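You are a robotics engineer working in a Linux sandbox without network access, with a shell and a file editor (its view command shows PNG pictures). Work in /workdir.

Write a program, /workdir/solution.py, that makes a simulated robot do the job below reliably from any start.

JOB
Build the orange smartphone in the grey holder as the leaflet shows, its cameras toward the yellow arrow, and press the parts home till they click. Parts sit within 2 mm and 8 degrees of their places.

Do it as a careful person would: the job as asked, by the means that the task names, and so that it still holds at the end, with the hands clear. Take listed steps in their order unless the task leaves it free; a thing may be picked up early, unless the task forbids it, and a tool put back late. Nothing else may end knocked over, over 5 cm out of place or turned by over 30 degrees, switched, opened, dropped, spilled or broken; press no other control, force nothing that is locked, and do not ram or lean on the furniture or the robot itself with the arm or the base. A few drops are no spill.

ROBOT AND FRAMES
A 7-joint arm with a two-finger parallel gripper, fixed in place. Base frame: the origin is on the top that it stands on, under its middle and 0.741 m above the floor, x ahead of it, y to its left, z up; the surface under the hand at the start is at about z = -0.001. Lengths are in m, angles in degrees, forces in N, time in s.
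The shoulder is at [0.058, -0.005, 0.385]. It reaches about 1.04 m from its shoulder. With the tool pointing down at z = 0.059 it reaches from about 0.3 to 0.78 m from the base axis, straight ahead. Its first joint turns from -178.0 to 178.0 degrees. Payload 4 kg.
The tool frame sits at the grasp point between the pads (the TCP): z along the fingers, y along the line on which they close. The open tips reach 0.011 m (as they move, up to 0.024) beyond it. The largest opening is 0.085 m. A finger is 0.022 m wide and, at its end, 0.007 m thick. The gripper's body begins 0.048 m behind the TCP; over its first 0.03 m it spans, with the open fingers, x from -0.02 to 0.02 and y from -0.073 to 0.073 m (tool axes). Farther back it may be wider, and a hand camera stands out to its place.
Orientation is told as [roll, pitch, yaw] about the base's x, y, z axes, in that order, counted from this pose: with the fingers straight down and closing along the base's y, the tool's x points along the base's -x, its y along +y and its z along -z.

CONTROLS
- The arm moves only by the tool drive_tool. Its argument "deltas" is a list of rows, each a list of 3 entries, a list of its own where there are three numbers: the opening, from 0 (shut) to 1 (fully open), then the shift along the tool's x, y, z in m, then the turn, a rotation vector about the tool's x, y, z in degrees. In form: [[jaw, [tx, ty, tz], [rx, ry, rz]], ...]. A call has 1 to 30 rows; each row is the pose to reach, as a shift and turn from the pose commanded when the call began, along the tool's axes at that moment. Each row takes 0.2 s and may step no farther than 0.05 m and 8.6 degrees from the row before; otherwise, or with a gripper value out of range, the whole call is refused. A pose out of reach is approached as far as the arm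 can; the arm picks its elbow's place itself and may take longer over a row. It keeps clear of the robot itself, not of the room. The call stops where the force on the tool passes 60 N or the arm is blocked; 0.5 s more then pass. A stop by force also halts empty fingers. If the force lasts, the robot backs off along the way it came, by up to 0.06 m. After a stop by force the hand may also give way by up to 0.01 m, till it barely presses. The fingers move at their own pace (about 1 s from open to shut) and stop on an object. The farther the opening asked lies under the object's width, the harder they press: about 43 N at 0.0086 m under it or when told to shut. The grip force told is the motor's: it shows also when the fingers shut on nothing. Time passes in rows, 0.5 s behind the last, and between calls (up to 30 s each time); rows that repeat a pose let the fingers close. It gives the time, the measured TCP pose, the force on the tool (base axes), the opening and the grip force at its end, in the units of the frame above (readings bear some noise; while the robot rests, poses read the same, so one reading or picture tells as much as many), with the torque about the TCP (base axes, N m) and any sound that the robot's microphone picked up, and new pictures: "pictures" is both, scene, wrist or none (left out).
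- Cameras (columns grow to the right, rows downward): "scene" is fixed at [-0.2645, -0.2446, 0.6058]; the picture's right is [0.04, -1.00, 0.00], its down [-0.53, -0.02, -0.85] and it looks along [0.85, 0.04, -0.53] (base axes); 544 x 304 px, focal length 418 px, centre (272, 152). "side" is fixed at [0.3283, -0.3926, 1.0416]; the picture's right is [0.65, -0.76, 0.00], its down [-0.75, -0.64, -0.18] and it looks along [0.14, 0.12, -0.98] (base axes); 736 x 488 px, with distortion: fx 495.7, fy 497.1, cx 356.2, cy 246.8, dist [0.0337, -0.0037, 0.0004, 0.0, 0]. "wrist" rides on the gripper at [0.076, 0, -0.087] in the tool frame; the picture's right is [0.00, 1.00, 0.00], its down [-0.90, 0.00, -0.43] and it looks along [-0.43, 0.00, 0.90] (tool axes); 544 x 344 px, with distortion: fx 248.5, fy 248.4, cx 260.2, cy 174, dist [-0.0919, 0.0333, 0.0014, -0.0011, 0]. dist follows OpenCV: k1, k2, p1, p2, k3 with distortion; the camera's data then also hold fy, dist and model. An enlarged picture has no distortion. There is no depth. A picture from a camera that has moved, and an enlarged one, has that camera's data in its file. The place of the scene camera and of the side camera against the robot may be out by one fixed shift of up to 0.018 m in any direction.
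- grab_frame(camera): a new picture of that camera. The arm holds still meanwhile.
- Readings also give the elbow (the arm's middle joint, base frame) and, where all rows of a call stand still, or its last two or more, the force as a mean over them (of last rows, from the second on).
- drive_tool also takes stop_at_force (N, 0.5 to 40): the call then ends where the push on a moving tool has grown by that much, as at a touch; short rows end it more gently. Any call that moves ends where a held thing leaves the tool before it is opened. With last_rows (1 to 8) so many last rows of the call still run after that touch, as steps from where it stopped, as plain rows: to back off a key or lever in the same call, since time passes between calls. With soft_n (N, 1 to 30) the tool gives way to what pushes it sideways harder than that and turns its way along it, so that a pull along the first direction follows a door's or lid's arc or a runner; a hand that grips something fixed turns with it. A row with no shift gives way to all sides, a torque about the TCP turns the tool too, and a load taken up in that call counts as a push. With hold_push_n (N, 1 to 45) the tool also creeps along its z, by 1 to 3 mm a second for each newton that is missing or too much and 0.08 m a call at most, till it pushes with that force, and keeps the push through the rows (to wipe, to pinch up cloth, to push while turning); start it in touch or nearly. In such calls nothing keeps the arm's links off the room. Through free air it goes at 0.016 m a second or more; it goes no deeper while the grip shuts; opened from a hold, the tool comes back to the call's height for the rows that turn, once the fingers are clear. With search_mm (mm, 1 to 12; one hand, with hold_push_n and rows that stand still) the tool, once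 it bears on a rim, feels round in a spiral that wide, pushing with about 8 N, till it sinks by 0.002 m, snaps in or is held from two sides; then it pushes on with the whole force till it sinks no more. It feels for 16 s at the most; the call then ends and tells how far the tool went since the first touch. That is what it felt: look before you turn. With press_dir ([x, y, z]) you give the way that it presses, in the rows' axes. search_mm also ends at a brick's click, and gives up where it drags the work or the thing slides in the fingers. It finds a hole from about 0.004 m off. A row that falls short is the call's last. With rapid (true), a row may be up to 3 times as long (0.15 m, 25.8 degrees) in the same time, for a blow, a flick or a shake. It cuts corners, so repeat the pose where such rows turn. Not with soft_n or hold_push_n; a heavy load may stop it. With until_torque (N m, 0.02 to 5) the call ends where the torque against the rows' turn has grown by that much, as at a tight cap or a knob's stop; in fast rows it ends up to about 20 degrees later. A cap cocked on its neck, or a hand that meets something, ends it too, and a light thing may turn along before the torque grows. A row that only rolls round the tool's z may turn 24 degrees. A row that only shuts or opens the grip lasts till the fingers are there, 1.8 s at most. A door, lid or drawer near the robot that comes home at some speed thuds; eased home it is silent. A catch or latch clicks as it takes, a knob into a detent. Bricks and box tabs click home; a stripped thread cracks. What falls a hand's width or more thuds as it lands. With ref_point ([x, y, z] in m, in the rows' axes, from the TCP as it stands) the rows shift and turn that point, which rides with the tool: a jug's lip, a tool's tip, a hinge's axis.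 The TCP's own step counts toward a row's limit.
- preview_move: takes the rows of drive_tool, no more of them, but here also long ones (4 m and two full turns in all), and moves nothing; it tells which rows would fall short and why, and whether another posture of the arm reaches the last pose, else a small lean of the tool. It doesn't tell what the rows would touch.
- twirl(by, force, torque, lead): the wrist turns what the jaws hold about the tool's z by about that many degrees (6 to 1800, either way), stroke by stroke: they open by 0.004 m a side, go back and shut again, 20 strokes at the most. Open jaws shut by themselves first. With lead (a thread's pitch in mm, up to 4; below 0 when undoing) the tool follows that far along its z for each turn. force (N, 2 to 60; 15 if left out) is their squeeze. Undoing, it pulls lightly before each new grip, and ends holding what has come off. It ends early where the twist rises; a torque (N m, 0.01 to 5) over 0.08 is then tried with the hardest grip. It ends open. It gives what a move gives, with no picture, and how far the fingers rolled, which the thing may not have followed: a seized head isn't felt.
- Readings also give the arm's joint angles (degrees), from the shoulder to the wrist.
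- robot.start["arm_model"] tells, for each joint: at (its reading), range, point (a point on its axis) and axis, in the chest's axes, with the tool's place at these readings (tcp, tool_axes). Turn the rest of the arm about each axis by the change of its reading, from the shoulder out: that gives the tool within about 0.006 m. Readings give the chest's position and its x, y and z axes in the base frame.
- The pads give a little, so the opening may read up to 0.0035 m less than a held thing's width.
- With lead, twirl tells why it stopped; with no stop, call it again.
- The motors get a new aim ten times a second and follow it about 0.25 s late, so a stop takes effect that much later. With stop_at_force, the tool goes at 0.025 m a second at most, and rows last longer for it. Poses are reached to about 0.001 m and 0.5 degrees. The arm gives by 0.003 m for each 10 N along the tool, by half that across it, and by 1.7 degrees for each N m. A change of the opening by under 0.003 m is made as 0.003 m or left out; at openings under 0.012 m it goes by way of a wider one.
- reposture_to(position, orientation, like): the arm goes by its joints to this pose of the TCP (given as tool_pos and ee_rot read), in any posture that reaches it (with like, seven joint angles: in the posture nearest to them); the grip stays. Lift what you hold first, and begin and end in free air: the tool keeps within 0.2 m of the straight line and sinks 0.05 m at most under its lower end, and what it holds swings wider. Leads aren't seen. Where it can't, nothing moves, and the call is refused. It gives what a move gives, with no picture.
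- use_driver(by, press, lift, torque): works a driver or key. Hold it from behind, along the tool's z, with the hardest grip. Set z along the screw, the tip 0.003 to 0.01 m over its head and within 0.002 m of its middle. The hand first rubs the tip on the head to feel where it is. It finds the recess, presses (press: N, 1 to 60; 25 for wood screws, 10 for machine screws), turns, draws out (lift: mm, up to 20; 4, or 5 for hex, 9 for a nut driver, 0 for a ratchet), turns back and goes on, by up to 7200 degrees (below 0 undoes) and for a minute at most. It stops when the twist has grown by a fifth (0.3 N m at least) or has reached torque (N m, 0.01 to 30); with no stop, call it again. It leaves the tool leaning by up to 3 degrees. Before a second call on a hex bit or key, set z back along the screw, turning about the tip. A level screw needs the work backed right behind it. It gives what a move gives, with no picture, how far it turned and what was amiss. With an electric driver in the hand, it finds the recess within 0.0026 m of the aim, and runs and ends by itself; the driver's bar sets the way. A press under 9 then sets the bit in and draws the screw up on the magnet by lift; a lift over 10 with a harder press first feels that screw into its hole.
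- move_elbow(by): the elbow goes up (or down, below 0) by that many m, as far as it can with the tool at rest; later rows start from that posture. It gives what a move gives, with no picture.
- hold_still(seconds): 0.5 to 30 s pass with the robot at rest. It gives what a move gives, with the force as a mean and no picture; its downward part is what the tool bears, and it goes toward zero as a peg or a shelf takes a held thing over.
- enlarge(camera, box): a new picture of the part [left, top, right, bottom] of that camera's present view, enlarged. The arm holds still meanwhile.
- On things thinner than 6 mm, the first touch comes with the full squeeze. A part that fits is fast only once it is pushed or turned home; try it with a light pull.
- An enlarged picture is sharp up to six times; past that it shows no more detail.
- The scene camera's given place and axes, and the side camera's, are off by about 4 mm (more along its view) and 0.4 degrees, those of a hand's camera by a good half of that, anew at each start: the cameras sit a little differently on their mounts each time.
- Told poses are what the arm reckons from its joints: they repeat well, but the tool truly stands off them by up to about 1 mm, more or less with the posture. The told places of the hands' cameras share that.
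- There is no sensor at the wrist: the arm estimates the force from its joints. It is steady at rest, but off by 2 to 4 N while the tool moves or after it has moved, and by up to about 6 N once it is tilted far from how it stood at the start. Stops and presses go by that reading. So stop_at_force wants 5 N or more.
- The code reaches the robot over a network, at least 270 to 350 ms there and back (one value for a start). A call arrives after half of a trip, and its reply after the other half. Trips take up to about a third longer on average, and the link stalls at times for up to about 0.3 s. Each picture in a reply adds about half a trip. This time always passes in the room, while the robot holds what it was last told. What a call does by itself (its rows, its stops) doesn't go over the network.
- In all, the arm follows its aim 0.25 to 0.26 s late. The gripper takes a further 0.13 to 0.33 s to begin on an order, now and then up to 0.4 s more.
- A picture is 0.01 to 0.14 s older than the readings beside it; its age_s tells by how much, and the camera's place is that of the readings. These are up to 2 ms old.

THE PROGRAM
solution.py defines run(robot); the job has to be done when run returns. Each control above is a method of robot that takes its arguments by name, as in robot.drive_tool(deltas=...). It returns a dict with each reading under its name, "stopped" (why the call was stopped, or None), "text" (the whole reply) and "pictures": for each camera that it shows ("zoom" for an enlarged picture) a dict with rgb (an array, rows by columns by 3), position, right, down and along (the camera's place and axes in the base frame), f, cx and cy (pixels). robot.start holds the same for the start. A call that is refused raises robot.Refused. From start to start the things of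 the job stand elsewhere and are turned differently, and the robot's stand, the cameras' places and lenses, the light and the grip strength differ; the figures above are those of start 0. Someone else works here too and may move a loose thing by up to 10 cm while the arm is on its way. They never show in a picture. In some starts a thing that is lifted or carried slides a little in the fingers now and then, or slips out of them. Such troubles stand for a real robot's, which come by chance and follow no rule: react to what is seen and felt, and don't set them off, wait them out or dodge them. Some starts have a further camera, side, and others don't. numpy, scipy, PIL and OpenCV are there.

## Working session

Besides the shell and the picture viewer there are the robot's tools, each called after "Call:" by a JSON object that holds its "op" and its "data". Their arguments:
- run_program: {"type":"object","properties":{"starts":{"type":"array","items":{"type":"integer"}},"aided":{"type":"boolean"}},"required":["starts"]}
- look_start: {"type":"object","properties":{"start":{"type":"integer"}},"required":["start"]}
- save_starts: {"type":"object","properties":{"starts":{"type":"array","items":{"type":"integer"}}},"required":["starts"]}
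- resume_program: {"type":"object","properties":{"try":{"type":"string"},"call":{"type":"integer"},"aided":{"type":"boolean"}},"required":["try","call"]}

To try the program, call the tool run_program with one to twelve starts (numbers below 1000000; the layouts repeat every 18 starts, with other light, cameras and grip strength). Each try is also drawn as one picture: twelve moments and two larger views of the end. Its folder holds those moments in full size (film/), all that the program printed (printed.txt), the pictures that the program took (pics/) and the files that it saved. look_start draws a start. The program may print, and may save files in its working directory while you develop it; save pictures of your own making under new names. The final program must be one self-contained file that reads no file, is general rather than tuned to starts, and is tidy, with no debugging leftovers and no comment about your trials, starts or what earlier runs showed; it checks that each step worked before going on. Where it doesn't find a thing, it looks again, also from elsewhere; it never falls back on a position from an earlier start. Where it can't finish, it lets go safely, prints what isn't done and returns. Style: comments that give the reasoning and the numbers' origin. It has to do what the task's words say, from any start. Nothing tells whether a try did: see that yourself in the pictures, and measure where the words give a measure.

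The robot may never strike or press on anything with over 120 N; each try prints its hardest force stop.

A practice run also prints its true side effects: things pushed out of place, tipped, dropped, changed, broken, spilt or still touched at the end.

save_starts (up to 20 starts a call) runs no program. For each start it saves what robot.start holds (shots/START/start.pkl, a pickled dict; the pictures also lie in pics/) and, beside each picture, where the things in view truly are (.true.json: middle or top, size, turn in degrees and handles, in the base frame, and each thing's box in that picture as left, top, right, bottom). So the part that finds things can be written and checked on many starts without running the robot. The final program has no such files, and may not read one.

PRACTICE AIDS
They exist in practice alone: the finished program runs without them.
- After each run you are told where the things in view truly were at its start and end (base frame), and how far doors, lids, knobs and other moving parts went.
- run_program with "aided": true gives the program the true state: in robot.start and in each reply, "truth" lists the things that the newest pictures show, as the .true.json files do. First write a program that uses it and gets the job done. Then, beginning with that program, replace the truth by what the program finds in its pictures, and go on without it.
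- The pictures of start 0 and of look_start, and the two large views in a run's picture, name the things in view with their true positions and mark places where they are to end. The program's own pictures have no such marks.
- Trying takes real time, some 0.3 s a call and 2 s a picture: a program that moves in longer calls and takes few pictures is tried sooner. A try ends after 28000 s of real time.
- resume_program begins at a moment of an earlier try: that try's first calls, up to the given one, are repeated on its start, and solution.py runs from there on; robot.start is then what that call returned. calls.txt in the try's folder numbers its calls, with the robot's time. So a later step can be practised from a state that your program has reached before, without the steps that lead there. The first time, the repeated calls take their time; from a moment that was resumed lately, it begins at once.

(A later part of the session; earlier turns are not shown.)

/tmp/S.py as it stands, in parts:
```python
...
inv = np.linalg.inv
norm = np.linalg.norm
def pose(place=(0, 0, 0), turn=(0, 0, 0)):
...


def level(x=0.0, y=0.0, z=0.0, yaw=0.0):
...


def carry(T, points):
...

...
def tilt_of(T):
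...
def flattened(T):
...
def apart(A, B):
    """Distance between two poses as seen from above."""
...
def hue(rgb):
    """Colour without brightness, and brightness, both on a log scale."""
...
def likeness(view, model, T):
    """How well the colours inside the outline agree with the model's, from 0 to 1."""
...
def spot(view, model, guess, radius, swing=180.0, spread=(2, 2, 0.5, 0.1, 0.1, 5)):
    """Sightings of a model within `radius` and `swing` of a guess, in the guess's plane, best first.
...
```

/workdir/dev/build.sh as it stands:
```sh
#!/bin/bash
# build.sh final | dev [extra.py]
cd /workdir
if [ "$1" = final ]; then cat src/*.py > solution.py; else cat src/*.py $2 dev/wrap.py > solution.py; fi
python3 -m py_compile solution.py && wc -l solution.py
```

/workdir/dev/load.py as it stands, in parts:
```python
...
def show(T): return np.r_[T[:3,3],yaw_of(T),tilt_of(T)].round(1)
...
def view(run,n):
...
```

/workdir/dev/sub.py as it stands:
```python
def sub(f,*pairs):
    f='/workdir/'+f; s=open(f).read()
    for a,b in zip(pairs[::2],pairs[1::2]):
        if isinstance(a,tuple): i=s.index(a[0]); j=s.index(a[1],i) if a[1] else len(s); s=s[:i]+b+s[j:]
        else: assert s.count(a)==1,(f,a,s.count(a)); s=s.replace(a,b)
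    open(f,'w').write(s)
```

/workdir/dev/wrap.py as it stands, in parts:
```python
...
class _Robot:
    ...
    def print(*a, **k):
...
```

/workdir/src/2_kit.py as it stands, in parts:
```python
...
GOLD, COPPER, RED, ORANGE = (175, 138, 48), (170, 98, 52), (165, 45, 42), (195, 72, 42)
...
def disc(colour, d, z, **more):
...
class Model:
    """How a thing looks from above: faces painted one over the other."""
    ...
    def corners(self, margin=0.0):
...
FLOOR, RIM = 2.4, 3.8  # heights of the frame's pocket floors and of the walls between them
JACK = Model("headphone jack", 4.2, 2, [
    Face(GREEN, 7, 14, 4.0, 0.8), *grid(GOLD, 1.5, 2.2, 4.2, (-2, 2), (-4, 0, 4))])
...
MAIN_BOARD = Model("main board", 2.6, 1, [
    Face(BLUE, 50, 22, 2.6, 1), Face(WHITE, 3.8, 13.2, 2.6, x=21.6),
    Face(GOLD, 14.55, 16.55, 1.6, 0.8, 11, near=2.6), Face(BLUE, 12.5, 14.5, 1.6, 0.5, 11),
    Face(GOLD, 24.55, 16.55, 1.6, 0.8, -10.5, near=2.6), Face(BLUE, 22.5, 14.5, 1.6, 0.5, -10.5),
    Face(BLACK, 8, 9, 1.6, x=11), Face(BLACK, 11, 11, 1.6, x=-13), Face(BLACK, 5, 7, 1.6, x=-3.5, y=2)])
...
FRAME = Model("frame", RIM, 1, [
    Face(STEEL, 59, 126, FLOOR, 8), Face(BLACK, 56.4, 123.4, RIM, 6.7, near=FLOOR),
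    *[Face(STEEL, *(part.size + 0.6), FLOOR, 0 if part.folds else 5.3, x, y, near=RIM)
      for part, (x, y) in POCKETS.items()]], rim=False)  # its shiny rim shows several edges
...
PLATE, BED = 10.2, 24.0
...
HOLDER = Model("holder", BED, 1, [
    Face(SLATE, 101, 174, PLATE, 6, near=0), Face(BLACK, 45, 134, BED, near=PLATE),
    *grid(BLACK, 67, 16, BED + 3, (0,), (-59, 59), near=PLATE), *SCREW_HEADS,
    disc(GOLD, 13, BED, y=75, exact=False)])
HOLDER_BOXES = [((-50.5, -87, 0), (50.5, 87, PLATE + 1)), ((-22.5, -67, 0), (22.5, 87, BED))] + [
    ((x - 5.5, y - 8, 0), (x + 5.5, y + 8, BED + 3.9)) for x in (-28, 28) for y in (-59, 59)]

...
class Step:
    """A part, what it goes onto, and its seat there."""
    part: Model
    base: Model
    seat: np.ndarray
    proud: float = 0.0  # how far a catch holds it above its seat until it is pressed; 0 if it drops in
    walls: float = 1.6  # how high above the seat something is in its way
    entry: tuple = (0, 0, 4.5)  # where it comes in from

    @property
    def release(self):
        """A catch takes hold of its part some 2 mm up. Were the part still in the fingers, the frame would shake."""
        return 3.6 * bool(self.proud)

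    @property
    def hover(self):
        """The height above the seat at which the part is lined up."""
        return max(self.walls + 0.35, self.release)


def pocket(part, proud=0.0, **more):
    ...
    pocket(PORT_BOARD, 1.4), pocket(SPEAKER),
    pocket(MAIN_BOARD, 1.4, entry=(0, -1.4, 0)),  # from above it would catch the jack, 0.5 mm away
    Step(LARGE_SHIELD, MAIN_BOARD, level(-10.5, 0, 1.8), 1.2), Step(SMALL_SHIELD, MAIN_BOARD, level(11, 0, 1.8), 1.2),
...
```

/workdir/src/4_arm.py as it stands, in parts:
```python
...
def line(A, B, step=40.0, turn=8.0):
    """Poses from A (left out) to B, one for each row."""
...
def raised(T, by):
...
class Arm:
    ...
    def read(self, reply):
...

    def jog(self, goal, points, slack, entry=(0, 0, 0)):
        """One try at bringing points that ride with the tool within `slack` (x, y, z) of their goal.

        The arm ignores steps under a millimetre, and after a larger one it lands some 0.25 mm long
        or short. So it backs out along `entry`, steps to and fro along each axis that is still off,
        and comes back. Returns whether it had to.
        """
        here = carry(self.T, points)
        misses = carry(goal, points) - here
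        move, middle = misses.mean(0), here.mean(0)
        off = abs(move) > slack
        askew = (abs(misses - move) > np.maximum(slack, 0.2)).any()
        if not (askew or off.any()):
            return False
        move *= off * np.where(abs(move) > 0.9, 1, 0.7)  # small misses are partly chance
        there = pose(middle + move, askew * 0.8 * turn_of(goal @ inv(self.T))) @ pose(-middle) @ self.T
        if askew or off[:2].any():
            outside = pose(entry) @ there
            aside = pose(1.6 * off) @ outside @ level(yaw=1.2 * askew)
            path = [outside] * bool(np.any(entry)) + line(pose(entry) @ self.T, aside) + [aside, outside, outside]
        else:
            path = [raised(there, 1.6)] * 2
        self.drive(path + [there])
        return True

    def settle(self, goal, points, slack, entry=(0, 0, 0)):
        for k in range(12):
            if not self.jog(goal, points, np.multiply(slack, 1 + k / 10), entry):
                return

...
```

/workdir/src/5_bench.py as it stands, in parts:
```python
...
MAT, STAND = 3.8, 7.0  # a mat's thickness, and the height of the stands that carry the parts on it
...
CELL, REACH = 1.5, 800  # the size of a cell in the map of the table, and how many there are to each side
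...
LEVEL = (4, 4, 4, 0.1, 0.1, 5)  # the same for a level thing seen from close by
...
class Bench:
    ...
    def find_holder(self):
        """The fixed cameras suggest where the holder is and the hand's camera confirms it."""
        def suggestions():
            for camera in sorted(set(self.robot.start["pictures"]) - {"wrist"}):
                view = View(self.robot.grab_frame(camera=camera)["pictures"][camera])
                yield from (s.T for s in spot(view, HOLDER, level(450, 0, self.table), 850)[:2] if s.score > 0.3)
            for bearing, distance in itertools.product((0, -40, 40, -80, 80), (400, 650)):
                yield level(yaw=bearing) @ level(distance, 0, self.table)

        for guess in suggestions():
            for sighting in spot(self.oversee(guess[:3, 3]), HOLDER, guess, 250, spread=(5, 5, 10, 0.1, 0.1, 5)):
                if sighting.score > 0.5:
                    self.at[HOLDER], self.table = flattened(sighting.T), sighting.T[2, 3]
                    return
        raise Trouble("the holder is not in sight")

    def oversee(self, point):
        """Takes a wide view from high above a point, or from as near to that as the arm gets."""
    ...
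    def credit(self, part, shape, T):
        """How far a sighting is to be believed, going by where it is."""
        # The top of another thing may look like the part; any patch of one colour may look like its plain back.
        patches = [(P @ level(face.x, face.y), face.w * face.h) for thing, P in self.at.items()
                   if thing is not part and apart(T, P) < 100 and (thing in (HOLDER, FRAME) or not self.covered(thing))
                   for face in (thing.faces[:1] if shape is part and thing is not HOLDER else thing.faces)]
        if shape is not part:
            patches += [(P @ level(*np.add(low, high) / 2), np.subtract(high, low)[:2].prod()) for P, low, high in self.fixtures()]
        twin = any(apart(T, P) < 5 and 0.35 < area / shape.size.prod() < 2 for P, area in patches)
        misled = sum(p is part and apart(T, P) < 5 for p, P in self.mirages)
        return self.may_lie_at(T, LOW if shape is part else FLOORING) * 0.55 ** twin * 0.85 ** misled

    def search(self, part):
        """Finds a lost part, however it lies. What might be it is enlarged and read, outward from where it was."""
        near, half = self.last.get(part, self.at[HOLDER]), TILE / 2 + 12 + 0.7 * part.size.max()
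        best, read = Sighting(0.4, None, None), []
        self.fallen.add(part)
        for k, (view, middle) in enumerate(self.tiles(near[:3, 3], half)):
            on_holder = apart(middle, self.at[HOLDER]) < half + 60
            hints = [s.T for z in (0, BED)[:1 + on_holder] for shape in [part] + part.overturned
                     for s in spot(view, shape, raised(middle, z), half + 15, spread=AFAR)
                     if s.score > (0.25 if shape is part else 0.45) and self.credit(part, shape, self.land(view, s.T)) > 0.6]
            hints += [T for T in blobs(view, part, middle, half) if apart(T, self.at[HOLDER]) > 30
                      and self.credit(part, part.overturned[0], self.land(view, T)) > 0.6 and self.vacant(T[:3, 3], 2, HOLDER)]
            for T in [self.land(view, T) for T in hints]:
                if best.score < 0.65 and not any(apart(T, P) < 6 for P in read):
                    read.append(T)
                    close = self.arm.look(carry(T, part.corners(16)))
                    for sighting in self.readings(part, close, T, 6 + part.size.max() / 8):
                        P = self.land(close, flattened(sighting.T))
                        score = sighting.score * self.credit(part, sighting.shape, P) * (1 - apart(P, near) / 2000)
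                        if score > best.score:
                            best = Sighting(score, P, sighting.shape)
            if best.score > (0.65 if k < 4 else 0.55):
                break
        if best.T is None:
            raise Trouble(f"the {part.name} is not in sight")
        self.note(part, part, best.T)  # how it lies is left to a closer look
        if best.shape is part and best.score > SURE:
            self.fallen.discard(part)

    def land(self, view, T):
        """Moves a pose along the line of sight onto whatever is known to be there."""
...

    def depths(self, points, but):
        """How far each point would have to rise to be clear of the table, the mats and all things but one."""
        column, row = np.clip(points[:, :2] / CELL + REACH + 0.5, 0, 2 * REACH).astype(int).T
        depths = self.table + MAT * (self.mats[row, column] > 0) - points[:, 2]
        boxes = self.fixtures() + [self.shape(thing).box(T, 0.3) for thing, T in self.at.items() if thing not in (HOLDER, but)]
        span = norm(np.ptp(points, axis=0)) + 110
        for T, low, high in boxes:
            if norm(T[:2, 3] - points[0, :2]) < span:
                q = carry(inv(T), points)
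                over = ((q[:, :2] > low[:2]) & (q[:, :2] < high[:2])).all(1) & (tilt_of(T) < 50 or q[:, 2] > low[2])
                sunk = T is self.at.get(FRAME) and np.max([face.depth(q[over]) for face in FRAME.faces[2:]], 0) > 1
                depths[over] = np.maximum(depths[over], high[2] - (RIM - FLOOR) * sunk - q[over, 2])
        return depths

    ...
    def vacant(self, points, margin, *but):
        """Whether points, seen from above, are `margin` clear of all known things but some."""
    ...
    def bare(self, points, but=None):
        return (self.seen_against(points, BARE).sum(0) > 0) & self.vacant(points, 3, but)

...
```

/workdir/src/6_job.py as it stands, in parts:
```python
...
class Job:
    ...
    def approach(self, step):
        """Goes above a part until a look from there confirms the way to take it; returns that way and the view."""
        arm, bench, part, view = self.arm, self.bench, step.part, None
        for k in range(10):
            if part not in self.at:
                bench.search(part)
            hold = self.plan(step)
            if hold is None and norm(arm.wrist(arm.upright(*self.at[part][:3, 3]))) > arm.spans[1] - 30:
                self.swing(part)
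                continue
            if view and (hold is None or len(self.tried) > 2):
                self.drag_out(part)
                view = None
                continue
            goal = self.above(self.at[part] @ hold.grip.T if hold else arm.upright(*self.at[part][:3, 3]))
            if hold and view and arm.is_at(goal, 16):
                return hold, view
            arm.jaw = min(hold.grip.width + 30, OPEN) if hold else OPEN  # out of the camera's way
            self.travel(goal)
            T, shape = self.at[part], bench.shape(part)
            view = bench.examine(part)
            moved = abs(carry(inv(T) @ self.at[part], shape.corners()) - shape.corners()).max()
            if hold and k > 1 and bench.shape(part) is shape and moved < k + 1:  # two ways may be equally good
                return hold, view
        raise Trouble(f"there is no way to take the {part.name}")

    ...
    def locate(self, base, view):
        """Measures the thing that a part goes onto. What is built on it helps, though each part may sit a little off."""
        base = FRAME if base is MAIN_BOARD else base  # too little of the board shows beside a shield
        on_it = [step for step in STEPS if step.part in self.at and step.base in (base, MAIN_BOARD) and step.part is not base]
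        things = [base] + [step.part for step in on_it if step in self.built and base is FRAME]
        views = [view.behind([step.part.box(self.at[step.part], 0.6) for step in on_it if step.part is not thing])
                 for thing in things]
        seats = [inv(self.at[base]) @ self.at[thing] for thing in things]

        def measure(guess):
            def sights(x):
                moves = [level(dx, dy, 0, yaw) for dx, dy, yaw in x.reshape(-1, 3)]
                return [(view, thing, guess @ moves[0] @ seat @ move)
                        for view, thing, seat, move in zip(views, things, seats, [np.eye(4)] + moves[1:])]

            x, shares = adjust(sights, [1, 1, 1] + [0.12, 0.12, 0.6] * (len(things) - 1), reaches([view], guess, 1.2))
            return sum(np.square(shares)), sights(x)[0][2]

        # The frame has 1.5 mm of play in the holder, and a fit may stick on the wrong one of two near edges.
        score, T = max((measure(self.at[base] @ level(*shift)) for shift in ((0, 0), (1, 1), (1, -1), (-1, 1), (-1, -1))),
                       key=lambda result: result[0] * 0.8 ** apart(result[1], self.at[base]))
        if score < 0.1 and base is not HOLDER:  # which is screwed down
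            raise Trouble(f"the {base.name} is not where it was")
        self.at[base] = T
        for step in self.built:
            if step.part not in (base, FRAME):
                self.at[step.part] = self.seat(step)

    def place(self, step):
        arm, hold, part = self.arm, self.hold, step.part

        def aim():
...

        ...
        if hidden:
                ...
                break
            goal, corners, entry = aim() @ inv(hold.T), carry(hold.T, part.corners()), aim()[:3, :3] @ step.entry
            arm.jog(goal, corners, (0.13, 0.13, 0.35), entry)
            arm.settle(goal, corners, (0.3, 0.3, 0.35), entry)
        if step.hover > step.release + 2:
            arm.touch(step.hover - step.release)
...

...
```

```bash
cd /workdir && python3 - <<'EOF'
exec(open('dev/sub.py').read())
sub('src/2_kit.py','''    disc(GOLD, 13, BED, y=75, exact=False)])
''','''    disc(GOLD, 13, BED, y=75, exact=False)])
ARROW = Model("arrow", BED, 0, [disc(GOLD, 10, BED)])
''','''    entry: tuple = (0, 0, 4.5)  # where it comes in from
''','',
'''pocket(MAIN_BOARD, 1.4, entry=(0, -1.4, 0)),  # from above it would catch the jack, 0.5 mm away''',
'''pocket(MAIN_BOARD, 1.4, walls=5.2),  # the fingers reach below it, and have to stay above the jack''')
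sub('src/4_arm.py','def jog(self, goal, points, slack, entry=(0, 0, 0)):','def jog(self, goal, points, slack, lift=0.0):',
'So it backs out along `entry`, steps','So it rises by `lift`, steps',
'''            outside = pose(entry) @ there
            aside = pose(1.6 * off) @ outside @ level(yaw=1.2 * askew)
            path = [outside] * bool(np.any(entry)) + line(pose(entry) @ self.T, aside) + [aside, outside, outside]
''','''            over = raised(there, lift)
            aside = pose(1.6 * off) @ over @ level(yaw=1.2 * askew)
            path = [over] * bool(lift) + line(raised(self.T, lift), aside) + [aside, over, over]
''','def settle(self, goal, points, slack, entry=(0, 0, 0)):','def settle(self, goal, points, slack, lift=0.0):','1 + k / 10), entry)','1 + k / 10), lift)')
sub('src/6_job.py','''            goal, corners, entry = aim() @ inv(hold.T), carry(hold.T, part.corners()), aim()[:3, :3] @ step.entry
            arm.jog(goal, corners, (0.13, 0.13, 0.35), entry)
            arm.settle(goal, corners, (0.3, 0.3, 0.35), entry)
''','''            goal, corners = aim() @ inv(hold.T), carry(hold.T, part.corners())
            arm.jog(goal, corners, (0.13, 0.13, 0.35), lift=4.5)
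            arm.settle(goal, corners, (0.3, 0.3, 0.35), lift=4.5)
''','''        base = FRAME if base is MAIN_BOARD else base ''','''        if base is HOLDER:  # which is screwed down
            return
        base = FRAME if base is MAIN_BOARD else base ''','''        if score < 0.1 and base is not HOLDER:  # which is screwed down
''','''        if score < 0.1:
''','''            moved = abs(carry(''','''            if tilt_of(T) < 1 < tilt_of(self.at[part]):  # what it leans on may be a mat that has shifted
                bench.oversee(T[:3, 3])
                continue
            moved = abs(carry(''')
sub('src/5_bench.py','''            for sighting in spot(self.oversee(guess[:3, 3]), HOLDER, guess, 250, spread=(5, 5, 10, 0.1, 0.1, 5)):
                if sighting.score > 0.5:
                    self.at[HOLDER], self.table = flattened(sighting.T), sighting.T[2, 3]
''','''            view = self.oversee(guess[:3, 3])
            for sighting in spot(view, HOLDER, guess, 250, spread=(5, 5, 10, 0.1, 0.1, 5)):
                # Nothing but the arrow tells its two ends apart.
                ways = [flattened(sighting.T) @ level(yaw=yaw) for yaw in (0, 180)]
                arrows = [likeness(view, ARROW, T @ level(y=HOLDER.faces[-1].y)) for T in ways]
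                if sighting.score > 0.5 and max(arrows) > min(arrows) + 0.15:
                    self.at[HOLDER], self.table = ways[np.argmax(arrows)], sighting.T[2, 3]
''','''        column, row = np.clip(points[:, :2] / CELL + REACH + 0.5, 0, 2 * REACH).astype(int).T
        depths = self.table + MAT * (self.mats[row, column] > 0) - points[:, 2]
''','''        depths = self.table + MAT * self.on_mat(points) - points[:, 2]
''','''    def depths(self, points, but):''','''    def on_mat(self, points):
        column, row = np.clip(points[:, :2] / CELL + REACH + 0.5, 0, 2 * REACH).astype(int).T
        return self.mats[row, column] > 0

    def depths(self, points, but):''',
'''.sum(0) > 0) & self.vacant(points, 3, but)''','''.sum(0) > 0) & ~self.on_mat(points) & self.vacant(points, 3, but)''')
EOF
cat dev/b.py | head -30; cd dev; cat > t.py <<'EOF'
from load import *
v=view('060_start38',484)
T=level(605.78,190.21,14.96,169.78)@level(22,50,FLOOR)
for shape in [JACK]+JACK.overturned:
    print(shape.size,[(round(s.score,2),show(inv(T)@s.T)) for s in spot(v,shape,T,16,spread=LEVEL)[:1]])
EOF
python3 t.py; cd ..; dev/w.sh 060 3 1 38:484r 38:485r
```

```text
from load import *
import re
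def state(run,n=None):
    fs=sorted(glob.glob(f'/workdir/runs/{run}/state/*.pkl'),key=lambda f:int(f.split('/')[-1][:-4]))
    d=pickle.load(open(f'/workdir/runs/{run}/state/{n}.pkl' if n else fs[0],'rb'))
    M={m.name:m for m in [HOLDER]+[x.part for x in STEPS]}
    s=Job(types.SimpleNamespace(start=d['start'])); s.arm.mount,s.bench.table=d['mount'],d['table']
    s.bench.stands,s.bench.last=({M[k]:b for k,b in d[f].items()} for f in('stands','last'))
    s.at.update({M[k]:T for k,T in d['at'].items()}); s.bench.mats=np.unpackbits(d['mats'])[:s.bench.mats.size].reshape(s.bench.mats.shape)-.5
    for vd,a in d['over']:
        v=View.__new__(View); v.__dict__=vd; s.bench.overviews.append((v,a))
    return s
if __name__=='__main__':
  for r in sys.argv[1:]:
    job=state(r); b=job.bench; print(r,end=' ')
    for st in STEPS[:14]:
      if st.part in job.at:
        job.at[st.part][2,3]=b.table+MAT+STAND; h=job.plan(st); print(h and f'{round(yaw_of(h.grip.T))}{"s%.0f"%h.grip.shift if h.grip.shift else ""}{"L%d"%h.grip.lean if h.grip.lean else ""}{"" if h.direct else "a"}',end=' '); b.note(st.part,st.part,job.seat(st))
    print()
[ 7. 14.] [(np.float64(0.15), array([  2.5,   9.5, -13.9,  14. ,   0. ]))]
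[ 7. 14.] [(np.float64(0.47), array([-0.9,  0.5,  0.2, 13.1,  0. ]))]
[13.4  4.2] [(np.float64(0.81), array([ -0.4,  -2.5,   4.8, -76. ,   0. ]))]
[6.4 4.2] [(np.float64(0.0), array([  0.1,  -5.8,  -0.9, -76.4,   0. ]))]
```

View /tmp/m.png

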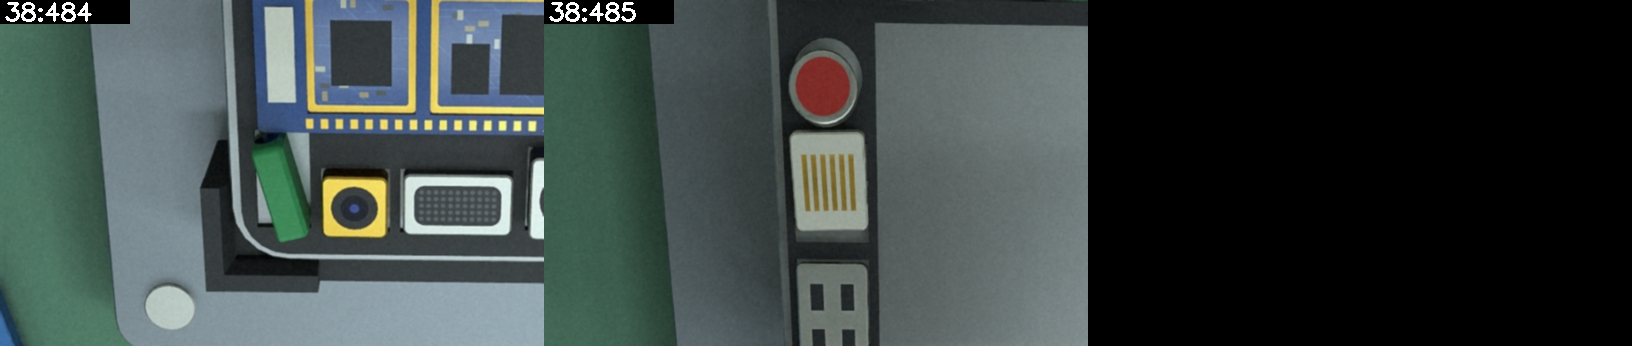

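```bash
cd /workdir && python3 - <<'EOF'
exec(open('dev/sub.py').read())
sub('src/5_bench.py','''        # The top of another thing may look like the part; any patch of one colour may look like its plain back.
''','''        def alike(face):
            return norm(hue(face.colour)[0] - hue(shape.faces[0].colour)[0]) < 0.4

        # The top of another thing may look like the part; any patch of like colour may look like its plain back.
''','''else thing.faces)]
''','''else thing.faces) if alike(face)]
''','''        misled = sum(''','''        twin |= shape is not part and not self.vacant(T[:3, 3], 0, part, FRAME, *(
            thing for thing in self.at if thing.faces[0].colour != shape.faces[0].colour))
        misled = sum(''','''            for T in [self.land(view, T) for T in hints]:
''','''            for T in [flattened(near)] * (k == 0) + [self.land(view, T) for T in hints]:
''')
EOF
dev/build.sh dev
```

```text
1849 solution.py
```

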